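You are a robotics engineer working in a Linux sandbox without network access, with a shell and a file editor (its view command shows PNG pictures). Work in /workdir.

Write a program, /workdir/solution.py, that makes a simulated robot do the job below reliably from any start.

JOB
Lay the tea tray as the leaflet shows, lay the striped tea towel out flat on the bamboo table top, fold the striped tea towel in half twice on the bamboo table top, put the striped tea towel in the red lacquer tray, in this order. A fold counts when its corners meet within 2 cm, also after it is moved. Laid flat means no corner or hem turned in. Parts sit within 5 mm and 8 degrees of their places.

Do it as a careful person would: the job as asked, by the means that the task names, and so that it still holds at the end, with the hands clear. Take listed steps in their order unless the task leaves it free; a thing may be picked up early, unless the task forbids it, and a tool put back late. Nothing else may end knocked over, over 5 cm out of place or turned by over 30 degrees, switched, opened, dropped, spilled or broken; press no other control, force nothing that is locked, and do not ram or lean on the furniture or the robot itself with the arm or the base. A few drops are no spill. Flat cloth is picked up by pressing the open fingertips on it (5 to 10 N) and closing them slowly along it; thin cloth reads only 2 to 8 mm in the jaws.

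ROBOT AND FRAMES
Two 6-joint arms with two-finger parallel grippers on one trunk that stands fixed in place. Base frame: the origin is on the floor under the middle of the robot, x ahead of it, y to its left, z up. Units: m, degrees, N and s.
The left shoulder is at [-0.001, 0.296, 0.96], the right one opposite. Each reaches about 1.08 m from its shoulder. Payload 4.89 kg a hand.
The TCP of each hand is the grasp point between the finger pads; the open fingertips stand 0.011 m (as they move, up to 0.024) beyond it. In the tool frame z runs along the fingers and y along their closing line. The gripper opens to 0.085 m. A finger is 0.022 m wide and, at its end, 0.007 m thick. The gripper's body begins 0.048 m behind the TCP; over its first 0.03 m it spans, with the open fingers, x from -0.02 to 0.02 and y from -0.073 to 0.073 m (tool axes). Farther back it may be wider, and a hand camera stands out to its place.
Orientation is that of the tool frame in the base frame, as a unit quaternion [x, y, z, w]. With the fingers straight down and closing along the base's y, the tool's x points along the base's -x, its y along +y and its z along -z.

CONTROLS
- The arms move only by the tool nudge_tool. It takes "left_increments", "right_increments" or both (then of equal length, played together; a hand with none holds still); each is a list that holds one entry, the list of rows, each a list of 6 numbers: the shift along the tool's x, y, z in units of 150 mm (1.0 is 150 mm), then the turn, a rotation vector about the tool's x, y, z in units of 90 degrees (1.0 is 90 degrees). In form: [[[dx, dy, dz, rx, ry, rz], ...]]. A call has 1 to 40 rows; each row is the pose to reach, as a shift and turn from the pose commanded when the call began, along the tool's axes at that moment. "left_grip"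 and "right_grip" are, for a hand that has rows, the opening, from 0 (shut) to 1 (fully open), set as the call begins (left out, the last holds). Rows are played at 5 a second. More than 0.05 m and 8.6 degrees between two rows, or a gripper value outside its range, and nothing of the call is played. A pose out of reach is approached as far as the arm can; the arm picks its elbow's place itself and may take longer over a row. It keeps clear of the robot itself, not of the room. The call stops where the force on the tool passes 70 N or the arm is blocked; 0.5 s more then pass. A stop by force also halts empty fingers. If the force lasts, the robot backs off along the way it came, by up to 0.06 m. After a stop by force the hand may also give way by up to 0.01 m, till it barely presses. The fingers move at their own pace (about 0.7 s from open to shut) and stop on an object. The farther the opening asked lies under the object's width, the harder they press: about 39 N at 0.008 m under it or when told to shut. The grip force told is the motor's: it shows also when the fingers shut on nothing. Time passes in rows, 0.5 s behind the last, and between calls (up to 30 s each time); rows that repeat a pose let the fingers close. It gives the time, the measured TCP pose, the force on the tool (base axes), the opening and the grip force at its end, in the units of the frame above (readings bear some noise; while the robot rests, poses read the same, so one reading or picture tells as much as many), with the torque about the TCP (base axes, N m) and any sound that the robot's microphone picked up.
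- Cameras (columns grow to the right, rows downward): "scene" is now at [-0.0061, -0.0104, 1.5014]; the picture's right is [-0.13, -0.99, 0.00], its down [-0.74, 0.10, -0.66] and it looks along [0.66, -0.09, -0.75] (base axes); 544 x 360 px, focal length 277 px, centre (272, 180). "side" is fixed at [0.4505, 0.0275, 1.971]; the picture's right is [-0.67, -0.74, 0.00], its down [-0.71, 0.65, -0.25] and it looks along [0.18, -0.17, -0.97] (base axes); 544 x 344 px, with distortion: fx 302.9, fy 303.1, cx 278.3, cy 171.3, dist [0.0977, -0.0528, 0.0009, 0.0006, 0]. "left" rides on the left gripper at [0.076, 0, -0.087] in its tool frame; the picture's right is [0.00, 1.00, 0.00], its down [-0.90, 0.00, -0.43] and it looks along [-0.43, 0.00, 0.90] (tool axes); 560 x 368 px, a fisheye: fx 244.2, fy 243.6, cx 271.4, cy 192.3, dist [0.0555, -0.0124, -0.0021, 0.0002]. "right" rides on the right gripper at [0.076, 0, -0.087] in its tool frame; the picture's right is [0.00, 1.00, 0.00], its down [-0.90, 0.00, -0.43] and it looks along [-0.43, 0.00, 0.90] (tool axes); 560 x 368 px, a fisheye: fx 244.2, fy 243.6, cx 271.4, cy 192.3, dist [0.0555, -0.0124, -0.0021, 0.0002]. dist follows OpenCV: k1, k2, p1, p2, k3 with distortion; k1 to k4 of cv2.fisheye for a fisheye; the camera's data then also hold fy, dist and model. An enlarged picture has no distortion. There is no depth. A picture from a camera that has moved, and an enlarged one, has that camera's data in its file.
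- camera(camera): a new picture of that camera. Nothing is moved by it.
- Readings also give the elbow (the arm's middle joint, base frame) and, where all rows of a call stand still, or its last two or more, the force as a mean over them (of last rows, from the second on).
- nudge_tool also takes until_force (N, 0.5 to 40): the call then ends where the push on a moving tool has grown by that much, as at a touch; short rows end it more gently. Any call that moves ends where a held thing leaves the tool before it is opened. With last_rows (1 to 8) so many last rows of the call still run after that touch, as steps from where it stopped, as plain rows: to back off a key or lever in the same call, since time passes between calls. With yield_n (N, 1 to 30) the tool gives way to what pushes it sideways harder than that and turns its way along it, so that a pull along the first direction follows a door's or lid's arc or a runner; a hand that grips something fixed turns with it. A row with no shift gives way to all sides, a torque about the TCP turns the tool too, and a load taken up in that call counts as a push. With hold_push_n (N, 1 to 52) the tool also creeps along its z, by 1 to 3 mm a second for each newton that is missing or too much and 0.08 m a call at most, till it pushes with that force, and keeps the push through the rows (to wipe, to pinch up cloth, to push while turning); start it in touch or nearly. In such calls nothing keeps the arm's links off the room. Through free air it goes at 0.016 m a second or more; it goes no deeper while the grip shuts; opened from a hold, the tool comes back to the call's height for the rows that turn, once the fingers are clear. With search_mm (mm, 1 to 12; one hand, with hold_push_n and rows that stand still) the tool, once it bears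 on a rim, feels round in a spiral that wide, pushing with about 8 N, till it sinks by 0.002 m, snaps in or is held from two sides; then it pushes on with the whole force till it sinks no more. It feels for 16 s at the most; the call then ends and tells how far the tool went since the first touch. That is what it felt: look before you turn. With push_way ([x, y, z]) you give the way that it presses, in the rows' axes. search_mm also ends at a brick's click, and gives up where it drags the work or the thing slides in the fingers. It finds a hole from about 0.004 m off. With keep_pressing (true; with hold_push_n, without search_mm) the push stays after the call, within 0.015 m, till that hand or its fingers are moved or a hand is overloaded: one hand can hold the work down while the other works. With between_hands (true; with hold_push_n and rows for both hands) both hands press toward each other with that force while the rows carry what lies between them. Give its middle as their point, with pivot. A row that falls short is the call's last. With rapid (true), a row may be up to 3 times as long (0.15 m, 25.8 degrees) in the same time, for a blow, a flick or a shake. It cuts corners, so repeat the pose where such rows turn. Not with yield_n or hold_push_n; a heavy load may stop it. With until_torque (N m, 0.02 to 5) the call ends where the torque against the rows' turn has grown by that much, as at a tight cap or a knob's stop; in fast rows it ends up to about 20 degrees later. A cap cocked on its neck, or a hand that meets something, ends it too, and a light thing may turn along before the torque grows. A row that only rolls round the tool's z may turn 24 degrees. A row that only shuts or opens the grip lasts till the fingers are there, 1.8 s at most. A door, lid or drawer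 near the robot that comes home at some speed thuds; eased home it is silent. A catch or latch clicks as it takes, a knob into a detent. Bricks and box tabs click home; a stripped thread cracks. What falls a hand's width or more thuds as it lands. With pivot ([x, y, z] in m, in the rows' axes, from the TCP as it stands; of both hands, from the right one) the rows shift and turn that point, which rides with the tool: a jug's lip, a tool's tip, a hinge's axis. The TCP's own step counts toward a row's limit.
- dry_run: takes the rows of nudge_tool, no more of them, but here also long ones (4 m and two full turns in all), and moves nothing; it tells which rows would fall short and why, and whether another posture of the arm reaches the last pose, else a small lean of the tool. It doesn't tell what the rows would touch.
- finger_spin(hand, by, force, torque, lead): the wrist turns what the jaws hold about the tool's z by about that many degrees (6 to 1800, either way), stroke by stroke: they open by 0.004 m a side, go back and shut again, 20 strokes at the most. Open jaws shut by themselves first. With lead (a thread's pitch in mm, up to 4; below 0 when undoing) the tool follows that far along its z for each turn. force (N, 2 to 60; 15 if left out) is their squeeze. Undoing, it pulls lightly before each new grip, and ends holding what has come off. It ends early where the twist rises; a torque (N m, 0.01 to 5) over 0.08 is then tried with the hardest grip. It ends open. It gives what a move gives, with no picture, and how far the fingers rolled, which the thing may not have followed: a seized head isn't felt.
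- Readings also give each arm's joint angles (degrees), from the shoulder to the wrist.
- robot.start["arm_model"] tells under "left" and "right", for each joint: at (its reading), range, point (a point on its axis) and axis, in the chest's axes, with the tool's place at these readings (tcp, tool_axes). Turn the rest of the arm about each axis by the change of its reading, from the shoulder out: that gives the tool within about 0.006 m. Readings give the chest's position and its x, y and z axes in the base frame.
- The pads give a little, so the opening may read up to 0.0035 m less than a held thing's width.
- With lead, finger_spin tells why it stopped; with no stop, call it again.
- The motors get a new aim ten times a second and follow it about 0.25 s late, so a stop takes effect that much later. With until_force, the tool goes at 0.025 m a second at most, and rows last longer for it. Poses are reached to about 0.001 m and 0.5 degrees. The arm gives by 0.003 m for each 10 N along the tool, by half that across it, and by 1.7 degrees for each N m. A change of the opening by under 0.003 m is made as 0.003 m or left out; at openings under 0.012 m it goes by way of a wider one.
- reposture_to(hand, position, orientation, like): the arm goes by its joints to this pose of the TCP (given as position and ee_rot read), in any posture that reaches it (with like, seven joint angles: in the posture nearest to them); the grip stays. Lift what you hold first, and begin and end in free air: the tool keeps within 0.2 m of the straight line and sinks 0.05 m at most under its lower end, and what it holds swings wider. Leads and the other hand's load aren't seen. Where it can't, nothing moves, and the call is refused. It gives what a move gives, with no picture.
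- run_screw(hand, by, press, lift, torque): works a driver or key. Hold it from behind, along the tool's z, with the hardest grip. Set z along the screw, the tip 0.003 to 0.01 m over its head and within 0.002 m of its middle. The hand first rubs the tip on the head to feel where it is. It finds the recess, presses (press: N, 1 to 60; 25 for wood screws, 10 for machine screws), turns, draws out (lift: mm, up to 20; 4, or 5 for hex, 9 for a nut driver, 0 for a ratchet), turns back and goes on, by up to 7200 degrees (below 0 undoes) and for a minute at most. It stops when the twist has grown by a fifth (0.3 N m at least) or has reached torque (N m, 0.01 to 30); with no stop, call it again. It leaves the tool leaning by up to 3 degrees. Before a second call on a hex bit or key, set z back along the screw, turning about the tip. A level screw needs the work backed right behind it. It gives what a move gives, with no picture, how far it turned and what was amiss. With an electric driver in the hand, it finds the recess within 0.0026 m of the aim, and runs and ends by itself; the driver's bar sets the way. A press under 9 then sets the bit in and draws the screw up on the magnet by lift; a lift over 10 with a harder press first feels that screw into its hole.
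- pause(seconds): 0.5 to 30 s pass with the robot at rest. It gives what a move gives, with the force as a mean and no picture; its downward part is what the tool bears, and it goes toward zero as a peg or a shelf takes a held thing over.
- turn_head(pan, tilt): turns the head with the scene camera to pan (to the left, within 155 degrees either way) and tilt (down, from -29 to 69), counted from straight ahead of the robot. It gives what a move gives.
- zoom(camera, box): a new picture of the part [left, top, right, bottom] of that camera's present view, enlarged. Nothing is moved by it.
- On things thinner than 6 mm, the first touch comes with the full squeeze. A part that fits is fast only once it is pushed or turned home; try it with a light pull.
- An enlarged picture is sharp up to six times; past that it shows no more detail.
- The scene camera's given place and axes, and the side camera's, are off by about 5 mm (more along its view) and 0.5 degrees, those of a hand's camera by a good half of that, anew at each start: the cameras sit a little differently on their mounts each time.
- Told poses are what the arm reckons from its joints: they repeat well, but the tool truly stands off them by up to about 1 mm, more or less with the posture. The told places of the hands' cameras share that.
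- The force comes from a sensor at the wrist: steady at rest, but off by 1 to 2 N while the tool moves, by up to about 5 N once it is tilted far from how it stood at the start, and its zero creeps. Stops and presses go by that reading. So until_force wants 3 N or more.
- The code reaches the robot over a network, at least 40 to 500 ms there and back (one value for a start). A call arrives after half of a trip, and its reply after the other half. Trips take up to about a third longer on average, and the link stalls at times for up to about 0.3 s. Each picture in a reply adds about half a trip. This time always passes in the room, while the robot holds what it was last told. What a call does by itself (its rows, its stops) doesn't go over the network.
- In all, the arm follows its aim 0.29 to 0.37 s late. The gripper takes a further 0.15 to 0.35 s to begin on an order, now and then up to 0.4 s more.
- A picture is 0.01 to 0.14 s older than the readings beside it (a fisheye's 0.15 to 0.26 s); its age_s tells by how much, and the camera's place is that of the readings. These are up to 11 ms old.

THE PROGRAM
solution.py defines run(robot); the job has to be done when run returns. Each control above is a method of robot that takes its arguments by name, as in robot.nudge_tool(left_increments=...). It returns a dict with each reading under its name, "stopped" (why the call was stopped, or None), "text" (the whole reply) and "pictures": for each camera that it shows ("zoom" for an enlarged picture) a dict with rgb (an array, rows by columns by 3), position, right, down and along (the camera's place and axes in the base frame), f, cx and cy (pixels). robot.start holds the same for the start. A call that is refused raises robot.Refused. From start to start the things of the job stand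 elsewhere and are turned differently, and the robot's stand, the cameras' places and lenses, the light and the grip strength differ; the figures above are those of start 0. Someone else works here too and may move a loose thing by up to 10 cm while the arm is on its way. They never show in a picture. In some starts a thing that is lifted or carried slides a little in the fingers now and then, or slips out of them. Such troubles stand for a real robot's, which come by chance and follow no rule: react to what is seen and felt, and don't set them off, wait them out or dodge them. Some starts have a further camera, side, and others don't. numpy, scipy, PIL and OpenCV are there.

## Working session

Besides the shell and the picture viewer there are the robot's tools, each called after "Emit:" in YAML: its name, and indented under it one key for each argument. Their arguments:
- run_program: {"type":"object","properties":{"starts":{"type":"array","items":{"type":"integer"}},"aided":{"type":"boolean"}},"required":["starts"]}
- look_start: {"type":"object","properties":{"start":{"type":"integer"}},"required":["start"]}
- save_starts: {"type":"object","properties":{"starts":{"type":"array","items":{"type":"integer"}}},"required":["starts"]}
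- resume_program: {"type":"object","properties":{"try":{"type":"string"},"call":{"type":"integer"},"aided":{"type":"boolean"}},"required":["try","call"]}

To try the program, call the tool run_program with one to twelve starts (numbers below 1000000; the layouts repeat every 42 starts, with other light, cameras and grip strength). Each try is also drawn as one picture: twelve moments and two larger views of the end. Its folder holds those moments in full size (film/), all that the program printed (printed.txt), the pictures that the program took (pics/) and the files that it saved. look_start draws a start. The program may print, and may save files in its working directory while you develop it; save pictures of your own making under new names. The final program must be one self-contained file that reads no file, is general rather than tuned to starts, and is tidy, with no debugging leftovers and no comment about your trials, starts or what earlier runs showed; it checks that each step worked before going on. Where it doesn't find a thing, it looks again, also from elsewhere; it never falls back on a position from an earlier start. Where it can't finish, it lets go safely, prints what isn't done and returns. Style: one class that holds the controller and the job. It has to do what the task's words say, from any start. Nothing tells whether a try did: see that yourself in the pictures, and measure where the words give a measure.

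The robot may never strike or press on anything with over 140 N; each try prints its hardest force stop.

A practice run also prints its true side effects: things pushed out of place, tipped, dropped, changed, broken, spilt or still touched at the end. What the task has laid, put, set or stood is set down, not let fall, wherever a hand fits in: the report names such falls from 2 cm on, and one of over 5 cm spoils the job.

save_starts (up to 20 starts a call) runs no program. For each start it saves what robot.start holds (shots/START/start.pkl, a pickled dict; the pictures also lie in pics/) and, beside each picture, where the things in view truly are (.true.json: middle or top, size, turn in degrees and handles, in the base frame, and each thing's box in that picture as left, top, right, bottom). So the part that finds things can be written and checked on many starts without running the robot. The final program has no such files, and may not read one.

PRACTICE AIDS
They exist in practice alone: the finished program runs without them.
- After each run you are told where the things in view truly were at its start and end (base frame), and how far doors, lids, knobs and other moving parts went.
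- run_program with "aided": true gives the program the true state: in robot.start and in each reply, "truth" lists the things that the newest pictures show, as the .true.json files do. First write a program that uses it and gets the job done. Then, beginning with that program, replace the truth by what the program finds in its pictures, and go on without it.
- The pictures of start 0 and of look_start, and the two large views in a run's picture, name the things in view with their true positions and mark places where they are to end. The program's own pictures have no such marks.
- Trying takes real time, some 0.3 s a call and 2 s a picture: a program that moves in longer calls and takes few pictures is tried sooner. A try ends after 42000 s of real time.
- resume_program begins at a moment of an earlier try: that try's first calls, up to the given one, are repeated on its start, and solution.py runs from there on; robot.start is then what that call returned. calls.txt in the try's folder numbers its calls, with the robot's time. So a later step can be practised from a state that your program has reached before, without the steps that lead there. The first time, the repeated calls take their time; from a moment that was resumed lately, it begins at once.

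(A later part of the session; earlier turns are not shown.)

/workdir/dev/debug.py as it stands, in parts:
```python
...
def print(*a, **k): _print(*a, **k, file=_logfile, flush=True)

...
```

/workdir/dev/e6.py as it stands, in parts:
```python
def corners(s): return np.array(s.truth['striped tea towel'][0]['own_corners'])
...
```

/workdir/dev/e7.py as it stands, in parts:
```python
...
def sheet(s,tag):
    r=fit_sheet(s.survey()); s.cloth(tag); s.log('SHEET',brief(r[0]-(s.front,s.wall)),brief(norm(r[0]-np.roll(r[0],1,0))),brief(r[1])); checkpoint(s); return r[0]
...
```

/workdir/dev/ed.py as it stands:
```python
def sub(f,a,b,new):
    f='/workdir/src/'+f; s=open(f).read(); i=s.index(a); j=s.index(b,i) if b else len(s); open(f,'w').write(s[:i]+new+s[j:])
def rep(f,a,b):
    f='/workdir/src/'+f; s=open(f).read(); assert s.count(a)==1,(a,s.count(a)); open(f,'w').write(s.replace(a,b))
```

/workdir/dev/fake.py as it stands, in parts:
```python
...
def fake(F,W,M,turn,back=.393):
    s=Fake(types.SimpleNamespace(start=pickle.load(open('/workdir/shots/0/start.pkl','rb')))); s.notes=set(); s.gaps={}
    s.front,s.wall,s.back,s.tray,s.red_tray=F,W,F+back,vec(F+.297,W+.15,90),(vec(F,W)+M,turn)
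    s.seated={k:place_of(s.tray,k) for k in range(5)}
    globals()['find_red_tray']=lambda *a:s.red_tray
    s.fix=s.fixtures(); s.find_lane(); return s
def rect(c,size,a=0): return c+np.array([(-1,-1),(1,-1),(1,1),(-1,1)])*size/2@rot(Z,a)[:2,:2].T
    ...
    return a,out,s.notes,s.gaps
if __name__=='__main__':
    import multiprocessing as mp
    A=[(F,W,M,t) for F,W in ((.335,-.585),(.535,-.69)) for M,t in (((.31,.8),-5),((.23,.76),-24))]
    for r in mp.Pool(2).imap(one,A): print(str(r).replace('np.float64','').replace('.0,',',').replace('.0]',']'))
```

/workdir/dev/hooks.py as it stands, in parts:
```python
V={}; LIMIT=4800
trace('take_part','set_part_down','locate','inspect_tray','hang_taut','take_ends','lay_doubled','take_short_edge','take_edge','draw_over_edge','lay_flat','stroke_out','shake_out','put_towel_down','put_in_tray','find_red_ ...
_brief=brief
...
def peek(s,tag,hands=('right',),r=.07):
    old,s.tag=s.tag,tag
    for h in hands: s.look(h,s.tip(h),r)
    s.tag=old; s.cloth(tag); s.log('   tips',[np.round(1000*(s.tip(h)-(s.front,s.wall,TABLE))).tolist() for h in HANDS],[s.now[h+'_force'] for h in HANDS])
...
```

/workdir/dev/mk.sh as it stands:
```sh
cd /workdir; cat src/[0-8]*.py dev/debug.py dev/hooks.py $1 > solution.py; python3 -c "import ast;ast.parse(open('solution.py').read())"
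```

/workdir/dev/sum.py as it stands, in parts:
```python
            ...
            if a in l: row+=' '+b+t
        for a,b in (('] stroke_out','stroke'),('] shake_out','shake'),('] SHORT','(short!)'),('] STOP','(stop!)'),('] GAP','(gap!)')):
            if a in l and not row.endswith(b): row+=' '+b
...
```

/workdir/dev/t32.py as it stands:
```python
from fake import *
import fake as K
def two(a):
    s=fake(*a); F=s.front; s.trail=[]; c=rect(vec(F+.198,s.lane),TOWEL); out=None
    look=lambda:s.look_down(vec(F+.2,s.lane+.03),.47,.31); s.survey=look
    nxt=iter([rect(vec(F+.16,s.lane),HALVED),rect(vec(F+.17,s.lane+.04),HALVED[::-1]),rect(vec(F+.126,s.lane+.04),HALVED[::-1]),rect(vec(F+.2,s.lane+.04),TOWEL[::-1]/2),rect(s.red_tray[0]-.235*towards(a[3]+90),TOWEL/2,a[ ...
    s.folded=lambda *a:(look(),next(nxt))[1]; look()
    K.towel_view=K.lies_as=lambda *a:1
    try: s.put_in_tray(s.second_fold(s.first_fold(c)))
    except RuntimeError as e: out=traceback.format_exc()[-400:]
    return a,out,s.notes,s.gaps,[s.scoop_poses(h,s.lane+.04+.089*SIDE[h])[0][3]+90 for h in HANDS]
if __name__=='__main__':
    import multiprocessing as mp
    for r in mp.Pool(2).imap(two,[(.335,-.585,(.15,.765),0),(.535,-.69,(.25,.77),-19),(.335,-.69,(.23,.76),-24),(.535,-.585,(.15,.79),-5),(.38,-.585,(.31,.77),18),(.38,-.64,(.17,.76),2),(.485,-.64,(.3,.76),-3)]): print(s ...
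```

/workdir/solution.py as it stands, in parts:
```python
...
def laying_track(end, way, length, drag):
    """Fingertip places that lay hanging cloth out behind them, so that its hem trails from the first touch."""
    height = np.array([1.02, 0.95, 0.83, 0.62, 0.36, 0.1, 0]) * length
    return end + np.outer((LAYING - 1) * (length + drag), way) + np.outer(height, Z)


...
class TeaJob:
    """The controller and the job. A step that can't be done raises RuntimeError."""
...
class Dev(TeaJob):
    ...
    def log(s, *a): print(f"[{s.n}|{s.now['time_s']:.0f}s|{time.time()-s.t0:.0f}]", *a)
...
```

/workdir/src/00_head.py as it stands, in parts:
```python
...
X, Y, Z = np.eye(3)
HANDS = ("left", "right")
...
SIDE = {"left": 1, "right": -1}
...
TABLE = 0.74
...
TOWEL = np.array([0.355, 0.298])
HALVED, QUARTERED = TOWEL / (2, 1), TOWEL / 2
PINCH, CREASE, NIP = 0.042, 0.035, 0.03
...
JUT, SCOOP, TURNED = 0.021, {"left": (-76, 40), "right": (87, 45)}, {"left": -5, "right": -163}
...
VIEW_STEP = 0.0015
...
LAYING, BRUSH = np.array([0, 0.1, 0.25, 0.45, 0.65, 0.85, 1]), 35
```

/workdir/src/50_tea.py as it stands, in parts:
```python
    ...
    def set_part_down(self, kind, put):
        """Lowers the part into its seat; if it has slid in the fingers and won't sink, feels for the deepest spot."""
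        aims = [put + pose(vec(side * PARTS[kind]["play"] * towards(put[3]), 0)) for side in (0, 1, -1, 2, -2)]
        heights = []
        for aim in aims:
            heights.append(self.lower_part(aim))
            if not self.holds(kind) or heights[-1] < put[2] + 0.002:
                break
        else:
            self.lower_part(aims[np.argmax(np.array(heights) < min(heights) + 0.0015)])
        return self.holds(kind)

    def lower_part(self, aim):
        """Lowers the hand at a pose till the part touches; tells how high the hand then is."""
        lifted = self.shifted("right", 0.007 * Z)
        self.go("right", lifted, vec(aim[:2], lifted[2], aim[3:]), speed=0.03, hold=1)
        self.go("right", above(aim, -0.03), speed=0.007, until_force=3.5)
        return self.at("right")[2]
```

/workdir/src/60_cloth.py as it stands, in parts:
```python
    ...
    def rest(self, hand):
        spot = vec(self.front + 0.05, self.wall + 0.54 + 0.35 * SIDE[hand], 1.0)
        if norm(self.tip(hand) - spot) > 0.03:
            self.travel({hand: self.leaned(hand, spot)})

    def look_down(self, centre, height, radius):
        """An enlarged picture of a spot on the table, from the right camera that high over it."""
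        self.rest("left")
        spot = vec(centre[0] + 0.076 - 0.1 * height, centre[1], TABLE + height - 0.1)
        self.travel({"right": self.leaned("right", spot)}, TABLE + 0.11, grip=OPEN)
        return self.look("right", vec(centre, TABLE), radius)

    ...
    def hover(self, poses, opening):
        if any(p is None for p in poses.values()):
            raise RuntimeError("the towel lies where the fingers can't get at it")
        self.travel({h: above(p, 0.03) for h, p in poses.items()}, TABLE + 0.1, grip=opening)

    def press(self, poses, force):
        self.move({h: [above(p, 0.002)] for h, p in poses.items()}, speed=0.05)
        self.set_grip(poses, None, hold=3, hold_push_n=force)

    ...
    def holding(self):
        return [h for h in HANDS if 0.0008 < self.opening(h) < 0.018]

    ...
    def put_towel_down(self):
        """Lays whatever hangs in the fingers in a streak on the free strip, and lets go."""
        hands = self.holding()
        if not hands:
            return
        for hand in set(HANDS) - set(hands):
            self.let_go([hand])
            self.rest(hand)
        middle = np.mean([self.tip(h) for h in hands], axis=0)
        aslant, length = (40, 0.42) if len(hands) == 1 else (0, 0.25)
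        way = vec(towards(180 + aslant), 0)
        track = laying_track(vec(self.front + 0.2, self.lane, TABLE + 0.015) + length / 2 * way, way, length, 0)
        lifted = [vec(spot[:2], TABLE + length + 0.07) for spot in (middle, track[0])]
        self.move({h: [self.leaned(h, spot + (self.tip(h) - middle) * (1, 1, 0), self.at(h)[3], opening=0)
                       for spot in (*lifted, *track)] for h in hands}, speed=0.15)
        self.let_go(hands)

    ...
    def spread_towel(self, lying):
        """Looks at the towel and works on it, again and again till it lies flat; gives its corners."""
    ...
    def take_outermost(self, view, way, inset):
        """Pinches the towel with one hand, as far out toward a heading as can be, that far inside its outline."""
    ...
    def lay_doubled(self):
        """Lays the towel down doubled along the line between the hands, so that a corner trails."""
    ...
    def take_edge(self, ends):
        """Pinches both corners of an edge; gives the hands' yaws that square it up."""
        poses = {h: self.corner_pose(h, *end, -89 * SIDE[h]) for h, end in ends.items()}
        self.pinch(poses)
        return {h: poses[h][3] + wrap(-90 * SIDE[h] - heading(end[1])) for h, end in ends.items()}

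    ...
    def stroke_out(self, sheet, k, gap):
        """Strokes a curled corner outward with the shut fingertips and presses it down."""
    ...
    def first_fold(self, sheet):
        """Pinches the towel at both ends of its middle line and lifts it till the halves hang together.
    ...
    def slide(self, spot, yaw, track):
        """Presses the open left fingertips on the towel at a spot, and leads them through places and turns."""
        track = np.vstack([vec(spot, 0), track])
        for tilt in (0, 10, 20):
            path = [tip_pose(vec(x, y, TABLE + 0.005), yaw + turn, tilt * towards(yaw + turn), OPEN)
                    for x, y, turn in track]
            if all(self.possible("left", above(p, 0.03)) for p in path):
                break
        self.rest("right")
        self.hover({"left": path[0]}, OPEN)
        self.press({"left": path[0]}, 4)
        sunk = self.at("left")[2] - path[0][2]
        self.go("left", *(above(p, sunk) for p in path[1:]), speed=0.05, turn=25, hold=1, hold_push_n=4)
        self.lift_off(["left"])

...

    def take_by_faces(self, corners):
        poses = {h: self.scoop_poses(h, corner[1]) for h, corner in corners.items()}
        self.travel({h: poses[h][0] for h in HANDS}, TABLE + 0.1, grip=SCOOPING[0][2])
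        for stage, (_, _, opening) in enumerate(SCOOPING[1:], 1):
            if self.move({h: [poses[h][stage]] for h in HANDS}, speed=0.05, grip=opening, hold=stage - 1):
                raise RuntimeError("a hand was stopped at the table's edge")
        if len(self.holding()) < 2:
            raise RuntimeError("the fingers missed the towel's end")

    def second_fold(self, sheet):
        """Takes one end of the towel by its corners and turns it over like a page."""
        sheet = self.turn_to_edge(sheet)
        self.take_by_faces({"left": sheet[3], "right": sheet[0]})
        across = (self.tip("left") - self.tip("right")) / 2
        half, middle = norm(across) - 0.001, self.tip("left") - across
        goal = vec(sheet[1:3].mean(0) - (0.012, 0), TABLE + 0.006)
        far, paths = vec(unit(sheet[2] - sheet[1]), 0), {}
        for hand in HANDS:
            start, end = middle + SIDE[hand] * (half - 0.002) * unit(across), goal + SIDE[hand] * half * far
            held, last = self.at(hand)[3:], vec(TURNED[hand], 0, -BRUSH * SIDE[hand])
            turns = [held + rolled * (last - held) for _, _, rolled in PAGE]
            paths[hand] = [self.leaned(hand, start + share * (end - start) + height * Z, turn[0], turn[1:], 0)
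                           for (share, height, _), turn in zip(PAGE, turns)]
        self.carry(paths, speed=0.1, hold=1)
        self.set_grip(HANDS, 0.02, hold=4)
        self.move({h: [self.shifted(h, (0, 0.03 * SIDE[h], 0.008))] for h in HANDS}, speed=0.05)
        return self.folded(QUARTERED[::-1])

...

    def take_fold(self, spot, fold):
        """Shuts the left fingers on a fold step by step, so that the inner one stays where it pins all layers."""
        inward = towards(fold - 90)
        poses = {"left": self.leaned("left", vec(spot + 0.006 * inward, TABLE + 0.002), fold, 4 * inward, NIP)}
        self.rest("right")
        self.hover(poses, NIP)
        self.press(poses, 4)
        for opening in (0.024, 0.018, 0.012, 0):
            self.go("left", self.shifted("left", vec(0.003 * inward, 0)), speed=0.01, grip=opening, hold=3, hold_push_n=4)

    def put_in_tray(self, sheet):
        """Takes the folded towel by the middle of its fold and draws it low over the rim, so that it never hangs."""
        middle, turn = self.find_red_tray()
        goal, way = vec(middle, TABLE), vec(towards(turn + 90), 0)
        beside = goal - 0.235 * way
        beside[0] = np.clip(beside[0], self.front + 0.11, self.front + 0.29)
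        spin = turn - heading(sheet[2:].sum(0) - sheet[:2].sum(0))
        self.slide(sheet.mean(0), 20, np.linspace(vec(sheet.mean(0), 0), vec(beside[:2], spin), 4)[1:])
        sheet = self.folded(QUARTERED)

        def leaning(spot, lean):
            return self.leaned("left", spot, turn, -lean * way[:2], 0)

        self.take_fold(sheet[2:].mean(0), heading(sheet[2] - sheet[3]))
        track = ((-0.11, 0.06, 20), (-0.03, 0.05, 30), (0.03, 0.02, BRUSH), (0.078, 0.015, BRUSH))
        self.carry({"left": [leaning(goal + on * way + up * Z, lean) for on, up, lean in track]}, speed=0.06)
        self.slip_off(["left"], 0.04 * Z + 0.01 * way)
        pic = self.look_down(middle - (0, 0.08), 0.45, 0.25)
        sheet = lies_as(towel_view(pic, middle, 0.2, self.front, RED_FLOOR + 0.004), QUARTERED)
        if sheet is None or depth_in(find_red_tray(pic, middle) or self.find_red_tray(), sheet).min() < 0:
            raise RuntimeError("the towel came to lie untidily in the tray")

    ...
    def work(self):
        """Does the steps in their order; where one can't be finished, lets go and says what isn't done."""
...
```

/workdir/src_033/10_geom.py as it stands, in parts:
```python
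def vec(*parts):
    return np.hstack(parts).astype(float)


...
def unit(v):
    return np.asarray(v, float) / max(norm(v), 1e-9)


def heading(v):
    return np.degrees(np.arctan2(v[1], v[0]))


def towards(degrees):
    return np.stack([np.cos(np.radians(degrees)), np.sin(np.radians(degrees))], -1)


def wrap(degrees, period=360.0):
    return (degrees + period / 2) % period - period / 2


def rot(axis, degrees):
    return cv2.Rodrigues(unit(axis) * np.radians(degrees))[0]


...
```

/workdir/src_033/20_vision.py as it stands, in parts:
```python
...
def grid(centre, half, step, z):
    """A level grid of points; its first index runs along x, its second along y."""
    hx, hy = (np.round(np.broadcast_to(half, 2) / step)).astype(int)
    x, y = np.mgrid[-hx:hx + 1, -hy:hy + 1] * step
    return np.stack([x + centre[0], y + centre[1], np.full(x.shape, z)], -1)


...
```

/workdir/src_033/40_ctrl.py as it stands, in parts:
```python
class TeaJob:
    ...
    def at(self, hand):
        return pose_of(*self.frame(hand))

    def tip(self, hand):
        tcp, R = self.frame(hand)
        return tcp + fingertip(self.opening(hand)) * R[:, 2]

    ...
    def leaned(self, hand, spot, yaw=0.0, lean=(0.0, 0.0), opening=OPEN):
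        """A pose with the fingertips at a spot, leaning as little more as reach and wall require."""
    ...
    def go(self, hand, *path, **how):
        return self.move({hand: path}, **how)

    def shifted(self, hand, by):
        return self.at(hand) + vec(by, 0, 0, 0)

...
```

View /workdir/view/m.jpg

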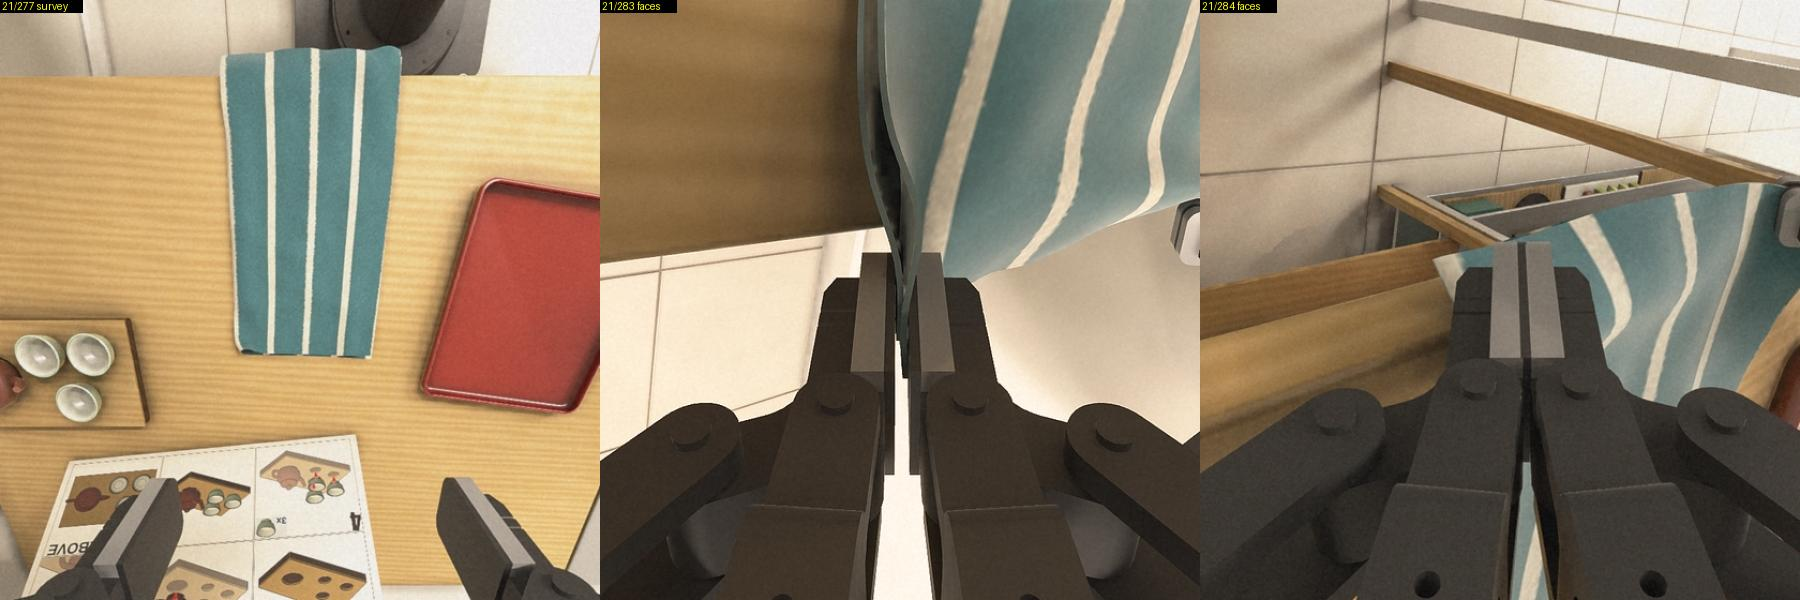

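```bash
cd /workdir/dev && cat > p_tmp.py <<'EOF'
from ed import *
sub('60_cloth.py','    def take_fold','    def put_in_tray','')
rep('60_cloth.py','''    def take_by_faces(self, corners):
''','''    def take_fold(self, hand, spot, inward):
        """Shuts the fingers on a fold step by step, so that the inner one stays where it pins all layers."""
        yaw = wrap(heading(inward) + 90, 180)
        poses = {hand: self.leaned(hand, vec(spot + 0.006 * inward, TABLE + 0.002), yaw, 4 * inward, NIP)}
        self.hover(poses, NIP)
        self.press(poses, 4)
        for opening in (0.024, 0.018, 0.012, 0):
            self.go(hand, self.shifted(hand, vec(0.003 * inward, 0)), speed=0.01, grip=opening, hold=3, hold_push_n=4)

    def take_by_faces(self, corners):
''')
rep('60_cloth.py','''        if len(self.holding()) < 2:
            raise RuntimeError("the fingers missed''','''        if self.holding() == ["left"]:
            self.take_fold("right", vec(self.front + 0.004, corners["right"][1]), Y[:2])
        if len(self.holding()) < 2:
            raise RuntimeError("the fingers missed''')
rep('60_cloth.py','''        self.take_fold(sheet[2:].mean(0), heading(sheet[2] - sheet[3]))
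''','''        self.rest("right")
        self.take_fold("left", sheet[2:].mean(0), towards(heading(sheet[2] - sheet[3]) - 90))
''')
sub('60_cloth.py','        self.take_by_faces({"left"','            turns = [held','''        corners = {"left": sheet[3], "right": sheet[0]}
        self.take_by_faces(corners)
        half, paths = (self.tip("left")[1] - self.tip("right")[1]) / 2 - 0.001, {}
        for hand, (way, lean) in SCOOP.items():
            start = self.tip(hand) - 0.003 * SIDE[hand] * Y
            end = vec(sheet[1:3].mean(0) + SIDE[hand] * half * unit(sheet[2] - sheet[1]), TABLE + 0.006)
            end[0] -= start[0] - corners[hand][0] + 0.004
            held, last = vec(way - 90, lean * towards(way)), vec(TURNED[hand], 0, -BRUSH * SIDE[hand])
''')
EOF
python3 p_tmp.py; sed -i 's/s.find_lane()/s.find_red_tray()/' fake.py
sed -i 's/s.folded=lambda \*a:/s.folded=lambda *a,**k:/; s/K.towel_view=K.lies_as=lambda \*a:1/K.towel_view=K.lies_as=lambda *a:s.red_tray[0][None]\n    if F<.35:\n        s.holding=lambda:["left"] if s.at("right")[4]<-5 and s.tip("right")[2]<.75 else TeaJob.holding(s)/' t32.py; python3 t32.py | cut -c1-700
cat > t39.py <<'EOF'
from fake import *
def two(a):
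    s=fake(*a); F=s.front; out=[]
    look=lambda:s.look_down(vec(F+.2,s.lane+.03),.47,.31); look()
    def view(c,size,t):
        P=grid(vec(F+.2,s.lane+.03),.31,VIEW_STEP,TABLE); return {'points':P,'towel':(np.abs((P[...,:2]-c)@rot(Z,t)[:2,:2])<np.array(size)/2).all(-1)}
    for v,ways in ((view(vec(F+.13,s.lane),HALVED,0),(135,45)),(view(s.red_tray[0],QUARTERED,a[3]),(135,45,-45)),(view(vec(F+.2,s.lane),(.42,.08),40),(20,))):
        for w in ways:
            try: h=s.take_outermost(v,w,.035 if w!=20 else .01); out.append((h[0],s.at(h)[3:].round().tolist())); s.put_towel_down(); look()
            except RuntimeError as e: out.append(str(e))
    c=rect(vec(F+.198,s.lane),TOWEL); s.take_edge({h:(c[i],-SIDE[h]*Y[:2],X[:2]) for h,i in zip(HANDS,(3,0))}); s.lay_doubled(); look()
    s.take_edge({h:(c[i],-SIDE[h]*Y[:2],X[:2]) for h,i in zip(HANDS,(3,0))}); s.put_towel_down(); look()
    for k in range(4): s.stroke_out(c,k,.02)
    return a,out,s.notes,s.gaps
if __name__=='__main__':
    import multiprocessing as mp
    for r in mp.Pool(2).imap(two,[(.335,-.585,(.15,.765),0),(.535,-.69,(.25,.77),-19),(.335,-.69,(.23,.76),-24),(.535,-.585,(.15,.79),-5),(.38,-.585,(.31,.77),18),(.485,-.64,(.3,.76),-3)]): print(str(r).replace('np.float64','').replace('.0,',',').replace('.0]',']')[:900])
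EOF
python3 t39.py
```

```text
((0.335, -0.585, (0.15, 0.765), 0), 'Traceback (most recent call last):\n  File "/workdir/dev/t32.py", line 11, in two\n    try: s.put_in_tray(s.second_fold(s.first_fold(c)))\n                                     ~~~~~~~~~~~~^^^\n  File "job", line 801, in first_fold\n  File "job", line 589, in carry\nRuntimeError: the towel has left the fingers\n', set(), {}, [(-76.0), (103.0)])
((0.535, -0.69, (0.25, 0.77), -19), None, set(), {('room', 'right', 'second_fold', 'take_by_faces'): (0.001), ('room', 'left', 'second_fold', 'take_by_faces'): (0.006)}, [(-76.0), (87.0)])
((0.335, -0.69, (0.23, 0.76), -24), 'Traceback (most recent call last):\n  File "/workdir/dev/t32.py", line 11, in two\n    try: s.put_in_tray(s.second_fold(s.first_fold(c)))\n                                     ~~~~~~~~~~~~^^^\n  File "job", line 801, in first_fold\n  File "job", line 589, in carry\nRuntimeError: the towel has left the fingers\n', set(), {}, [(-76.0), (103.0)])
((0.535, -0.585, (0.15, 0.79), -5), None, set(), {('room', 'right', 'second_fold', 'take_by_faces'): (0.001), ('room', 'left', 'second_fold', 'take_by_faces'): (0.006)}, [(-76.0), (87.0)])
((0.38, -0.585, (0.31, 0.77), 18), None, set(), {('room', 'right', 'second_fold', 'take_by_faces'): (0.001), ('room', 'left', 'second_fold', 'take_by_faces'): (0.006)}, [(-76.0), (87.0)])
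((0.38, -0.64, (0.17, 0.76), 2), None, set(), {('room', 'right', 'second_fold', 'take_by_faces'): (0.001), ('room', 'left', 'second_fold', 'take_by_faces'): (0.006)}, [(-76.0), (87.0)])
((0.485, -0.64, (0.3, 0.76), -3), None, set(), {('room', 'right', 'second_fold', 'take_by_faces'): (0.001), ('room', 'left', 'second_fold', 'take_by_faces'): (0.006)}, [(-76.0), (87.0)])
((0.335, -0.585, (0.15, 0.765), 0), [('r', [-45, 0, 0]), ('r', [45, 0, 0]), ('l', [-45, 0, 0]), ('l', [45, 0, 0]), ('l', [-45, 0, 0]), ('r', [20, -9, -3])], set(), {})
((0.535, -0.69, (0.25, 0.77), -19), [('r', [-45, 0, 0]), ('r', [45, 0, 0]), ('l', [-45, 0, 0]), ('l', [45, 0, 0]), ('l', [-45, 0, 0]), ('r', [5, 0, 0])], set(), {})
((0.335, -0.69, (0.23, 0.76), -24), [('r', [-45, 0, 0]), ('r', [45, 0, 0]), ('l', [-45, 0, 0]), ('l', [45, 0, 0]), ('l', [-45, 0, 0]), ('r', [20, -9, -3])], set(), {('put_towel_down', 'move'): (0.004), ('put_towel_down', 'let_go'): (-0.01), ('look_down', 'rest'): (-0.009)})
((0.535, -0.585, (0.15, 0.79), -5), [('r', [-45, 0, 0]), ('r', [45, 0, 0]), ('l', [-45, 0, 0]), ('l', [45, 0, 0]), ('l', [-45, 0, 0]), ('r', [20, 38, 14])], set(), {})
((0.38, -0.585, (0.31, 0.77), 18), [('r', [-45, 0, 0]), ('r', [45, 0, 0]), ('l', [-45, 0, 0]), ('l', [45, -7, -7]), ('l', [-15, -10, 3]), ('r', [20, -9, -3])], set(), {('put_towel_down', 'let_go'): (-0.001), ('look_down', 'rest'): (-0.001), ('room', 'left', 'take_outermost', 'pinch'): (0.015)})
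((0.485, -0.64, (0.3, 0.76), -3), [('r', [-45, 0, 0]), ('r', [45, 0, 0]), ('l', [-45, 0, 0]), ('l', [45, 0, 0]), ('l', [-45, 0, 0]), ('r', [20, -9, -3])], set(), {('put_towel_down', 'let_go'): (0.007), ('look_down', 'rest'): (0.007)})
```

```bash
cd /workdir/dev && cat > p_tmp.py <<'EOF'
from ed import *
rep('60_cloth.py','(40, 0.42) if len(hands) == 1','(35, 0.41) if len(hands) == 1')
rep('60_cloth.py','laying_track(vec(self.front + 0.2, self.lane, TABLE + 0.015) + length / 2 * way','laying_track(vec(self.front + 0.2, self.lane + 0.015, TABLE + 0.015) + length / 2 * way')
EOF
python3 p_tmp.py; sed -i 's/s.at("right")\[4\]<-5 and/s.at("right")[5]>40 and/' t32.py; python3 t32.py | cut -c1-500 | grep 0.335; python3 t39.py | sed 's/\[(.*\])\]//'
sed -i "s/'shake_out'/'take_outermost','take_fold'/; s/trace('take_part'/trace('lower_part','take_part'/" hooks.py
cat >> hooks.py <<'EOF'
def take_fold(s,h,*a):
    TeaJob.take_fold(s,h,*a); s.log('NIP',h,s.opening(h)); peek(s,'pinched',[h],.06)
Dev.take_fold=take_fold
EOF
sed -i "s/('\] shake_out','shake')/('] take_outermost','o'),('] put_towel_down','lay'),('] NIP right','nipR'),('] END','END\\\\n   ')/" sum.py
cat > e9.py <<'EOF'
def run(robot):
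    global S
    s=S=Dev(robot)
    try:
        s.work(); s.log('END')
        if time.time()-s.t0<3000:
            s.put_in_tray(s.second_fold(s.first_fold(s.spread_towel('folded')))); s.log('END')
    except Exception: print(traceback.format_exc())
EOF
cd ..; sh dev/mk.sh dev/e9.py; python3 -m pyflakes solution.py 2>&1 | head; grep -n "find_lane\|shake_out\|curled_corners" src/*.py
```

```text
((0.335, -0.585, (0.15, 0.765), 0), None, set(), {('room', 'right', 'second_fold', 'take_by_faces'): (0.003), ('room', 'left', 'second_fold', 'take_by_faces'): (0.005)}, [(-76.0), (103.0)])
((0.335, -0.69, (0.23, 0.76), -24), None, set(), {('room', 'right', 'second_fold', 'take_by_faces'): (0.003), ('room', 'left', 'second_fold', 'take_by_faces'): (0.005)}, [(-76.0), (103.0)])
((0.335, -0.585, (0.15, 0.765), 0), , set(), {})
((0.535, -0.69, (0.25, 0.77), -19), , set(), {})
((0.335, -0.69, (0.23, 0.76), -24), , set(), {})
((0.535, -0.585, (0.15, 0.79), -5), , set(), {})
((0.38, -0.585, (0.31, 0.77), 18), , set(), {('room', 'left', 'take_outermost', 'pinch'): (0.015)})
((0.485, -0.64, (0.3, 0.76), -3), , set(), {})
python3.13: No module named pyflakes
```

```bash
cd /workdir/dev && cat > p_tmp.py <<'EOF'
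from ed import *
rep('50_tea.py','heights.append(self.lower_part(aim))','heights.append(self.lower_part(aim, rise=0.007 if heights else 0))')
rep('50_tea.py','min(heights) + 0.0015)])','min(heights) + 0.0015)], rise=0.007)')
rep('50_tea.py','def lower_part(self, aim):','def lower_part(self, aim, rise):')
rep('50_tea.py','self.shifted("right", 0.007 * Z)','self.shifted("right", rise * Z)')
EOF
python3 p_tmp.py; cd ..; sh dev/mk.sh dev/e9.py
```

```text
(no output)
```

Emit:
run_program:
  starts: [0,3,5,8,10,13,17,19,21,24,26,29]
  aided: true

```text
start 0: the program ran to its end; ended at 278 s after 109 calls; force stops 0; side effects: none; picture: runs/034_start0/film.png
truly, at the start (base frame, m): clay teapot middle [0.616, -0.486, 0.767], turned -85.0 degrees; teapot lid middle [0.533, -0.4, 0.754], turned -167.0 degrees; small tea cup middle [0.576, -0.161, 0.756], turned -163.0 degrees; small tea cup middle [0.538, -0.291, 0.756], turned 76.0 degrees; small tea cup middle [0.773, -0.27, 0.756], turned 49.0 degrees; striped tea towel middle [0.71, -0.042, 0.76], its own corners [[0.745, 0.074, 0.741], [0.672, -0.015, 0.742], [0.694, -0.168, 0.741], [0.753, 0.017, 0.758]], 23% lying open; bamboo table top top [0.834, -0.12, 0.74], turned -90.0 degrees; towel tray top [0.635, 0.181, 0.744], turned -89.0 degrees; red lacquer tray middle [0.635, 0.181, 0.749], turned -89.0 degrees
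truly, at the end (base frame, m): clay teapot middle [0.786, -0.495, 0.785], turned -90.0 degrees; teapot lid middle [0.786, -0.494, 0.82], turned -167.0 degrees; small tea cup middle [0.752, -0.357, 0.774], turned -163.0 degrees; small tea cup middle [0.75, -0.418, 0.774], turned 76.0 degrees; small tea cup middle [0.811, -0.388, 0.774], turned 53.0 degrees; striped tea towel middle [0.71, -0.042, 0.76], its own corners [[0.745, 0.074, 0.741], [0.672, -0.015, 0.742], [0.694, -0.168, 0.741], [0.753, 0.017, 0.758]], 23% lying open; bamboo table top top [0.834, -0.12, 0.74], turned -90.0 degrees; towel tray top [0.635, 0.181, 0.744], turned -89.0 degrees; red lacquer tray middle [0.635, 0.181, 0.749], turned -89.0 degrees

start 3: the program ran to its end; ended at 233 s after 99 calls; force stops 0; side effects: none; picture: runs/034_start3/film.png
truly, at the start (base frame, m): clay teapot middle [0.504, -0.56, 0.767], turned -89.0 degrees; teapot lid middle [0.438, -0.346, 0.754], turned 131.0 degrees; small tea cup middle [0.512, -0.445, 0.756], turned 67.0 degrees; small tea cup middle [0.432, -0.44, 0.756], turned -9.0 degrees; small tea cup middle [0.501, -0.226, 0.756], turned 33.0 degrees; striped tea towel middle [0.705, -0.121, 0.763], its own corners [[0.72, -0.003, 0.741], [0.67, -0.123, 0.741], [0.677, -0.247, 0.741], [0.837, -0.104, 0.741]], 26% lying open; towel tray top [0.545, 0.129, 0.744], turned -88.0 degrees; red lacquer tray middle [0.545, 0.129, 0.749], turned -88.0 degrees
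truly, at the end (base frame, m): clay teapot middle [0.685, -0.546, 0.785], turned -90.0 degrees; teapot lid middle [0.684, -0.545, 0.82], turned 131.0 degrees; small tea cup middle [0.709, -0.437, 0.774], turned 67.0 degrees; small tea cup middle [0.65, -0.467, 0.774], turned -9.0 degrees; small tea cup middle [0.653, -0.406, 0.774], turned 33.0 degrees; striped tea towel middle [0.705, -0.121, 0.763], its own corners [[0.72, -0.003, 0.741], [0.67, -0.123, 0.741], [0.677, -0.247, 0.741], [0.837, -0.104, 0.741]], 26% lying open; towel tray top [0.545, 0.129, 0.744], turned -88.0 degrees; red lacquer tray middle [0.545, 0.129, 0.749], turned -88.0 degrees

start 5: the program ran to its end; ended at 259 s after 115 calls; force stops 0; side effects: none; picture: runs/034_start5/film.png
truly, at the start (base frame, m): clay teapot middle [0.679, -0.547, 0.767], turned 61.0 degrees; teapot lid middle [0.572, -0.613, 0.754], turned 145.0 degrees; small tea cup middle [0.552, -0.524, 0.756], turned 69.0 degrees; small tea cup middle [0.609, -0.358, 0.756], turned 66.0 degrees; small tea cup middle [0.712, -0.301, 0.756], turned 77.0 degrees; striped tea towel middle [0.787, -0.189, 0.76], its own corners [[0.755, -0.068, 0.741], [0.753, -0.191, 0.741], [0.815, -0.295, 0.741], [0.907, -0.181, 0.741]], 24% lying open; bamboo table top top [0.884, -0.22, 0.74], turned -90.0 degrees; towel tray top [0.781, 0.077, 0.744], turned -109.0 degrees; red lacquer tray middle [0.781, 0.077, 0.749], turned -109.0 degrees
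truly, at the end (base frame, m): clay teapot middle [0.834, -0.595, 0.785], turned -90.0 degrees; teapot lid middle [0.833, -0.595, 0.82], turned 145.0 degrees; small tea cup middle [0.8, -0.519, 0.774], turned 68.0 degrees; small tea cup middle [0.799, -0.457, 0.774], turned 66.0 degrees; small tea cup middle [0.86, -0.488, 0.774], turned 77.0 degrees; striped tea towel middle [0.787, -0.189, 0.76], its own corners [[0.755, -0.068, 0.741], [0.753, -0.191, 0.741], [0.815, -0.295, 0.741], [0.907, -0.181, 0.741]], 24% lying open; bamboo table top top [0.884, -0.22, 0.74], turned -90.0 degrees; towel tray top [0.781, 0.077, 0.744], turned -109.0 degrees; red lacquer tray middle [0.781, 0.077, 0.749], turned -109.0 degrees; leaflet middle [1.043, -0.332, 0.873], turned -84.0 degrees

start 8: the program ran to its end; ended at 214 s after 97 calls; force stops 0; side effects: none; picture: runs/034_start8/film.png
truly, at the start (base frame, m): clay teapot middle [0.593, -0.569, 0.767], turned -103.0 degrees; teapot lid middle [0.478, -0.639, 0.754], turned 170.0 degrees; small tea cup middle [0.502, -0.568, 0.756], turned -91.0 degrees; small tea cup middle [0.572, -0.383, 0.756], turned -13.0 degrees; small tea cup middle [0.5, -0.295, 0.756], turned -27.0 degrees; striped tea towel middle [0.749, -0.217, 0.761], its own corners [[0.777, -0.1, 0.741], [0.714, -0.203, 0.741], [0.746, -0.324, 0.741], [0.808, -0.193, 0.769]], 22% lying open; bamboo table top top [0.784, -0.22, 0.74], turned -90.0 degrees; towel tray top [0.585, 0.105, 0.744], turned -95.0 degrees; red lacquer tray middle [0.585, 0.105, 0.749], turned -95.0 degrees
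truly, at the end (base frame, m): clay teapot middle [0.735, -0.594, 0.785], turned -90.0 degrees; teapot lid middle [0.737, -0.594, 0.82], turned 168.0 degrees; small tea cup middle [0.7, -0.519, 0.774], turned -92.0 degrees; small tea cup middle [0.76, -0.488, 0.774], turned -14.0 degrees; small tea cup middle [0.702, -0.456, 0.774], turned -26.0 degrees; striped tea towel middle [0.749, -0.217, 0.761], its own corners [[0.777, -0.1, 0.741], [0.714, -0.203, 0.741], [0.746, -0.324, 0.741], [0.808, -0.193, 0.769]], 22% lying open; bamboo table top top [0.784, -0.22, 0.74], turned -90.0 degrees; towel tray top [0.585, 0.105, 0.744], turned -95.0 degrees; red lacquer tray middle [0.585, 0.105, 0.749], turned -95.0 degrees

start 10: the program ran to its end; ended at 256 s after 98 calls; force stops 0; side effects: none; picture: runs/034_start10/film.png
truly, at the start (base frame, m): clay teapot middle [0.588, -0.506, 0.767], turned -95.0 degrees; teapot lid middle [0.584, -0.178, 0.754], turned 152.0 degrees; small tea cup middle [0.484, -0.361, 0.756], turned -58.0 degrees; small tea cup middle [0.478, -0.532, 0.756], turned -94.0 degrees; small tea cup middle [0.648, -0.265, 0.756], turned -70.0 degrees; striped tea towel middle [0.736, -0.092, 0.759], its own corners [[0.753, 0.025, 0.741], [0.695, -0.088, 0.741], [0.733, -0.199, 0.741], [0.859, -0.026, 0.741]], 26% lying open; bamboo table top top [0.784, -0.12, 0.74], turned -90.0 degrees; towel tray top [0.689, 0.199, 0.744], turned -96.0 degrees; red lacquer tray middle [0.689, 0.199, 0.749], turned -96.0 degrees; tea tray middle [0.734, -0.435, 0.751], turned -90.0 degrees
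truly, at the end (base frame, m): clay teapot middle [0.733, -0.496, 0.785], turned -90.0 degrees; teapot lid middle [0.732, -0.496, 0.82], turned 152.0 degrees; small tea cup middle [0.7, -0.419, 0.774], turned -58.0 degrees; small tea cup middle [0.7, -0.357, 0.774], turned -80.0 degrees; small tea cup middle [0.759, -0.387, 0.774], turned -70.0 degrees; striped tea towel middle [0.736, -0.092, 0.759], its own corners [[0.753, 0.025, 0.741], [0.695, -0.088, 0.741], [0.733, -0.199, 0.741], [0.859, -0.026, 0.741]], 26% lying open; bamboo table top top [0.784, -0.12, 0.74], turned -90.0 degrees; towel tray top [0.689, 0.199, 0.744], turned -96.0 degrees; red lacquer tray middle [0.689, 0.199, 0.749], turned -96.0 degrees

start 13: the program ran to its end; ended at 237 s after 113 calls; force stops 0; side effects: none; picture: runs/034_start13/film.png
truly, at the start (base frame, m): clay teapot middle [0.546, -0.538, 0.767], turned -94.0 degrees; teapot lid middle [0.448, -0.578, 0.754], turned 37.0 degrees; small tea cup middle [0.445, -0.483, 0.756], turned 44.0 degrees; small tea cup middle [0.558, -0.32, 0.756], turned -103.0 degrees; small tea cup middle [0.47, -0.365, 0.756], turned -71.0 degrees; striped tea towel middle [0.715, -0.18, 0.762], its own corners [[0.69, -0.063, 0.741], [0.679, -0.193, 0.741], [0.737, -0.295, 0.741], [0.78, -0.136, 0.782]], 22% lying open; bamboo table top top [0.734, -0.17, 0.74], turned -90.0 degrees; towel tray top [0.619, 0.125, 0.744], turned -114.0 degrees; red lacquer tray middle [0.619, 0.125, 0.749], turned -114.0 degrees; tea tray middle [0.684, -0.485, 0.751], turned -90.0 degrees
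truly, at the end (base frame, m): clay teapot middle [0.685, -0.544, 0.785], turned -91.0 degrees; teapot lid middle [0.685, -0.544, 0.82], turned 37.0 degrees; small tea cup middle [0.651, -0.468, 0.774], turned 42.0 degrees; small tea cup middle [0.71, -0.439, 0.774], turned -103.0 degrees; small tea cup middle [0.652, -0.406, 0.774], turned -72.0 degrees; striped tea towel middle [0.715, -0.18, 0.762], its own corners [[0.69, -0.063, 0.741], [0.679, -0.193, 0.741], [0.737, -0.295, 0.741], [0.78, -0.136, 0.782]], 22% lying open; towel tray top [0.619, 0.125, 0.744], turned -114.0 degrees; red lacquer tray middle [0.619, 0.125, 0.749], turned -114.0 degrees

start 17: the program ran to its end; ended at 268 s after 109 calls; force stops 0; side effects: none; picture: runs/034_start17/film.png
truly, at the start (base frame, m): clay teapot middle [0.679, -0.556, 0.767], turned -101.0 degrees; teapot lid middle [0.583, -0.567, 0.754], turned 85.0 degrees; small tea cup middle [0.581, -0.428, 0.756], turned 78.0 degrees; small tea cup middle [0.705, -0.418, 0.756], turned 106.0 degrees; small tea cup middle [0.616, -0.323, 0.756], turned -90.0 degrees; striped tea towel middle [0.746, -0.121, 0.76], its own corners [[0.762, -0.004, 0.741], [0.703, -0.107, 0.742], [0.754, -0.238, 0.741], [0.842, -0.033, 0.76]], 23% lying open; bamboo table top top [0.884, -0.17, 0.74], turned -90.0 degrees; towel tray top [0.793, 0.146, 0.744], turned -102.0 degrees; red lacquer tray middle [0.793, 0.146, 0.749], turned -102.0 degrees; tea tray middle [0.834, -0.485, 0.751], turned -90.0 degrees
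truly, at the end (base frame, m): clay teapot middle [0.835, -0.545, 0.785], turned -90.0 degrees; teapot lid middle [0.835, -0.544, 0.82], turned 86.0 degrees; small tea cup middle [0.8, -0.469, 0.774], turned 79.0 degrees; small tea cup middle [0.86, -0.439, 0.774], turned 107.0 degrees; small tea cup middle [0.802, -0.407, 0.774], turned -90.0 degrees; striped tea towel middle [0.746, -0.121, 0.76], its own corners [[0.762, -0.004, 0.741], [0.703, -0.107, 0.742], [0.754, -0.238, 0.741], [0.842, -0.033, 0.76]], 23% lying open; bamboo table top top [0.884, -0.17, 0.74], turned -90.0 degrees; towel tray top [0.793, 0.146, 0.744], turned -102.0 degrees; red lacquer tray middle [0.793, 0.146, 0.749], turned -102.0 degrees

start 19: the program ran to its end; ended at 207 s after 97 calls; force stops 0; side effects: none; picture: runs/034_start19/film.png
truly, at the start (base frame, m): clay teapot middle [0.632, -0.494, 0.767], turned -88.0 degrees; teapot lid middle [0.543, -0.584, 0.754], turned -86.0 degrees; small tea cup middle [0.542, -0.481, 0.756], turned 132.0 degrees; small tea cup middle [0.615, -0.229, 0.756], turned 90.0 degrees; small tea cup middle [0.611, -0.332, 0.756], turned -23.0 degrees; striped tea towel middle [0.734, -0.141, 0.761], its own corners [[0.762, -0.027, 0.741], [0.686, -0.136, 0.741], [0.709, -0.246, 0.741], [0.781, -0.075, 0.741]], 20% lying open; bamboo table top top [0.834, -0.17, 0.74], turned -90.0 degrees; towel tray top [0.64, 0.129, 0.744], turned -89.0 degrees; red lacquer tray middle [0.64, 0.129, 0.749], turned -89.0 degrees; tea tray middle [0.784, -0.485, 0.751], turned -90.0 degrees
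truly, at the end (base frame, m): clay teapot middle [0.784, -0.545, 0.785], turned -91.0 degrees; teapot lid middle [0.782, -0.544, 0.82], turned -85.0 degrees; small tea cup middle [0.75, -0.469, 0.774], turned 132.0 degrees; small tea cup middle [0.749, -0.405, 0.774], turned 92.0 degrees; small tea cup middle [0.809, -0.437, 0.774], turned -23.0 degrees; striped tea towel middle [0.734, -0.141, 0.761], its own corners [[0.762, -0.027, 0.741], [0.686, -0.136, 0.741], [0.709, -0.246, 0.741], [0.781, -0.075, 0.741]], 20% lying open; bamboo table top top [0.834, -0.17, 0.74], turned -90.0 degrees; towel tray top [0.64, 0.129, 0.744], turned -89.0 degrees; red lacquer tray middle [0.64, 0.129, 0.749], turned -89.0 degrees

start 21: the program ran to its end; ended at 214 s after 97 calls; force stops 0; side effects: none; picture: runs/034_start21/film.png
truly, at the start (base frame, m): clay teapot middle [0.506, -0.584, 0.767], turned -85.0 degrees; teapot lid middle [0.388, -0.628, 0.754], turned -165.0 degrees; small tea cup middle [0.395, -0.541, 0.756], turned -163.0 degrees; small tea cup middle [0.419, -0.425, 0.756], turned 107.0 degrees; small tea cup middle [0.521, -0.302, 0.756], turned -112.0 degrees; striped tea towel middle [0.554, -0.164, 0.76], its own corners [[0.585, -0.063, 0.741], [0.518, -0.161, 0.741], [0.548, -0.278, 0.741], [0.66, -0.086, 0.741]], 23% lying open; bamboo table top top [0.684, -0.22, 0.74], turned -90.0 degrees; towel tray top [0.555, 0.069, 0.744], turned -98.0 degrees; red lacquer tray middle [0.555, 0.069, 0.749], turned -98.0 degrees; tea tray middle [0.634, -0.535, 0.751], turned -90.0 degrees; leaflet middle [0.843, -0.333, 0.873], turned -84.0 degrees
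truly, at the end (base frame, m): clay teapot middle [0.634, -0.593, 0.785], turned -90.0 degrees; teapot lid middle [0.634, -0.592, 0.82], turned -150.0 degrees; small tea cup middle [0.66, -0.487, 0.774], turned -163.0 degrees; small tea cup middle [0.601, -0.518, 0.774], turned 108.0 degrees; small tea cup middle [0.601, -0.456, 0.774], turned -82.0 degrees; striped tea towel middle [0.554, -0.164, 0.76], its own corners [[0.585, -0.063, 0.741], [0.518, -0.161, 0.741], [0.548, -0.278, 0.741], [0.66, -0.086, 0.741]], 23% lying open; bamboo table top top [0.684, -0.22, 0.74], turned -90.0 degrees; towel tray top [0.555, 0.069, 0.744], turned -98.0 degrees; red lacquer tray middle [0.555, 0.069, 0.749], turned -98.0 degrees; leaflet middle [0.843, -0.333, 0.873], turned -84.0 degrees

start 24: the program ran to its end; ended at 251 s after 107 calls; force stops 0; side effects: none; picture: runs/034_start24/film.png
truly, at the start (base frame, m): clay teapot middle [0.55, -0.48, 0.767], turned -93.0 degrees; teapot lid middle [0.537, -0.193, 0.754], turned 132.0 degrees; small tea cup middle [0.469, -0.513, 0.756], turned -104.0 degrees; small tea cup middle [0.427, -0.385, 0.756], turned 93.0 degrees; small tea cup middle [0.537, -0.365, 0.756], turned 121.0 degrees; striped tea towel middle [0.709, -0.127, 0.763], its own corners [[0.733, -0.017, 0.741], [0.678, -0.126, 0.741], [0.695, -0.247, 0.741], [0.827, -0.088, 0.77]], 24% lying open; bamboo table top top [0.734, -0.12, 0.74], turned -90.0 degrees; towel tray top [0.529, 0.182, 0.744], turned -87.0 degrees; red lacquer tray middle [0.529, 0.182, 0.749], turned -87.0 degrees; tea tray middle [0.684, -0.435, 0.751], turned -90.0 degrees
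truly, at the end (base frame, m): clay teapot middle [0.685, -0.494, 0.785], turned -90.0 degrees; teapot lid middle [0.685, -0.494, 0.82], turned 133.0 degrees; small tea cup middle [0.651, -0.417, 0.774], turned -59.0 degrees; small tea cup middle [0.652, -0.357, 0.774], turned 93.0 degrees; small tea cup middle [0.709, -0.388, 0.774], turned 121.0 degrees; striped tea towel middle [0.709, -0.127, 0.763], its own corners [[0.733, -0.017, 0.741], [0.678, -0.126, 0.741], [0.695, -0.247, 0.741], [0.827, -0.088, 0.77]], 24% lying open; bamboo table top top [0.734, -0.12, 0.74], turned -90.0 degrees; towel tray top [0.529, 0.182, 0.744], turned -87.0 degrees; red lacquer tray middle [0.529, 0.182, 0.749], turned -87.0 degrees

start 26: the program ran to its end; ended at 201 s after 93 calls; force stops 0; side effects: none; picture: runs/034_start26/film.png
truly, at the start (base frame, m): clay teapot middle [0.673, -0.514, 0.767], turned -75.0 degrees; teapot lid middle [0.579, -0.516, 0.754], turned 167.0 degrees; small tea cup middle [0.566, -0.258, 0.756], turned 96.0 degrees; small tea cup middle [0.601, -0.359, 0.756], turned -93.0 degrees; small tea cup middle [0.725, -0.304, 0.756], turned -47.0 degrees; striped tea towel middle [0.773, -0.127, 0.758], its own corners [[0.792, -0.015, 0.741], [0.73, -0.116, 0.742], [0.764, -0.24, 0.741], [0.821, -0.072, 0.751]], 22% lying open; bamboo table top top [0.884, -0.17, 0.74], turned -90.0 degrees; towel tray top [0.723, 0.145, 0.744], turned -100.0 degrees; red lacquer tray middle [0.723, 0.145, 0.749], turned -100.0 degrees
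truly, at the end (base frame, m): clay teapot middle [0.832, -0.545, 0.785], turned -91.0 degrees; teapot lid middle [0.831, -0.545, 0.82], turned 167.0 degrees; small tea cup middle [0.799, -0.405, 0.774], turned 96.0 degrees; small tea cup middle [0.799, -0.469, 0.774], turned -93.0 degrees; small tea cup middle [0.86, -0.437, 0.774], turned -47.0 degrees; striped tea towel middle [0.773, -0.127, 0.758], its own corners [[0.792, -0.015, 0.741], [0.73, -0.116, 0.742], [0.764, -0.24, 0.741], [0.821, -0.072, 0.751]], 22% lying open; bamboo table top top [0.884, -0.17, 0.74], turned -90.0 degrees; towel tray top [0.723, 0.145, 0.744], turned -100.0 degrees; red lacquer tray middle [0.723, 0.145, 0.749], turned -100.0 degrees; leaflet middle [1.018, -0.355, 0.873], turned -90.0 degrees

start 29: the program ran to its end; ended at 234 s after 97 calls; force stops 0; side effects: none; picture: runs/034_start29/film.png
truly, at the start (base frame, m): clay teapot middle [0.514, -0.483, 0.767], turned -85.0 degrees; teapot lid middle [0.456, -0.319, 0.754], turned -40.0 degrees; small tea cup middle [0.436, -0.59, 0.756], turned 88.0 degrees; small tea cup middle [0.421, -0.424, 0.756], turned 3.0 degrees; small tea cup middle [0.604, -0.316, 0.756], turned -97.0 degrees; striped tea towel middle [0.707, -0.174, 0.762], its own corners [[0.693, -0.051, 0.741], [0.672, -0.178, 0.741], [0.729, -0.284, 0.741], [0.824, -0.133, 0.761]], 26% lying open; bamboo table top top [0.734, -0.17, 0.74], turned -90.0 degrees; towel tray top [0.671, 0.155, 0.744], turned -96.0 degrees; tea tray middle [0.684, -0.485, 0.751], turned -90.0 degrees; red lacquer tray middle [0.671, 0.155, 0.749], turned -96.0 degrees
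truly, at the end (base frame, m): clay teapot middle [0.683, -0.546, 0.785], turned -91.0 degrees; teapot lid middle [0.682, -0.545, 0.82], turned -41.0 degrees; small tea cup middle [0.651, -0.409, 0.774], turned 102.0 degrees; small tea cup middle [0.649, -0.469, 0.774], turned 7.0 degrees; small tea cup middle [0.71, -0.439, 0.774], turned -97.0 degrees; striped tea towel middle [0.707, -0.174, 0.762], its own corners [[0.693, -0.051, 0.741], [0.672, -0.178, 0.741], [0.729, -0.284, 0.741], [0.824, -0.133, 0.761]], 26% lying open; bamboo table top top [0.734, -0.17, 0.74], turned -90.0 degrees; towel tray top [0.671, 0.155, 0.744], turned -96.0 degrees; red lacquer tray middle [0.671, 0.155, 0.749], turned -96.0 degrees
```

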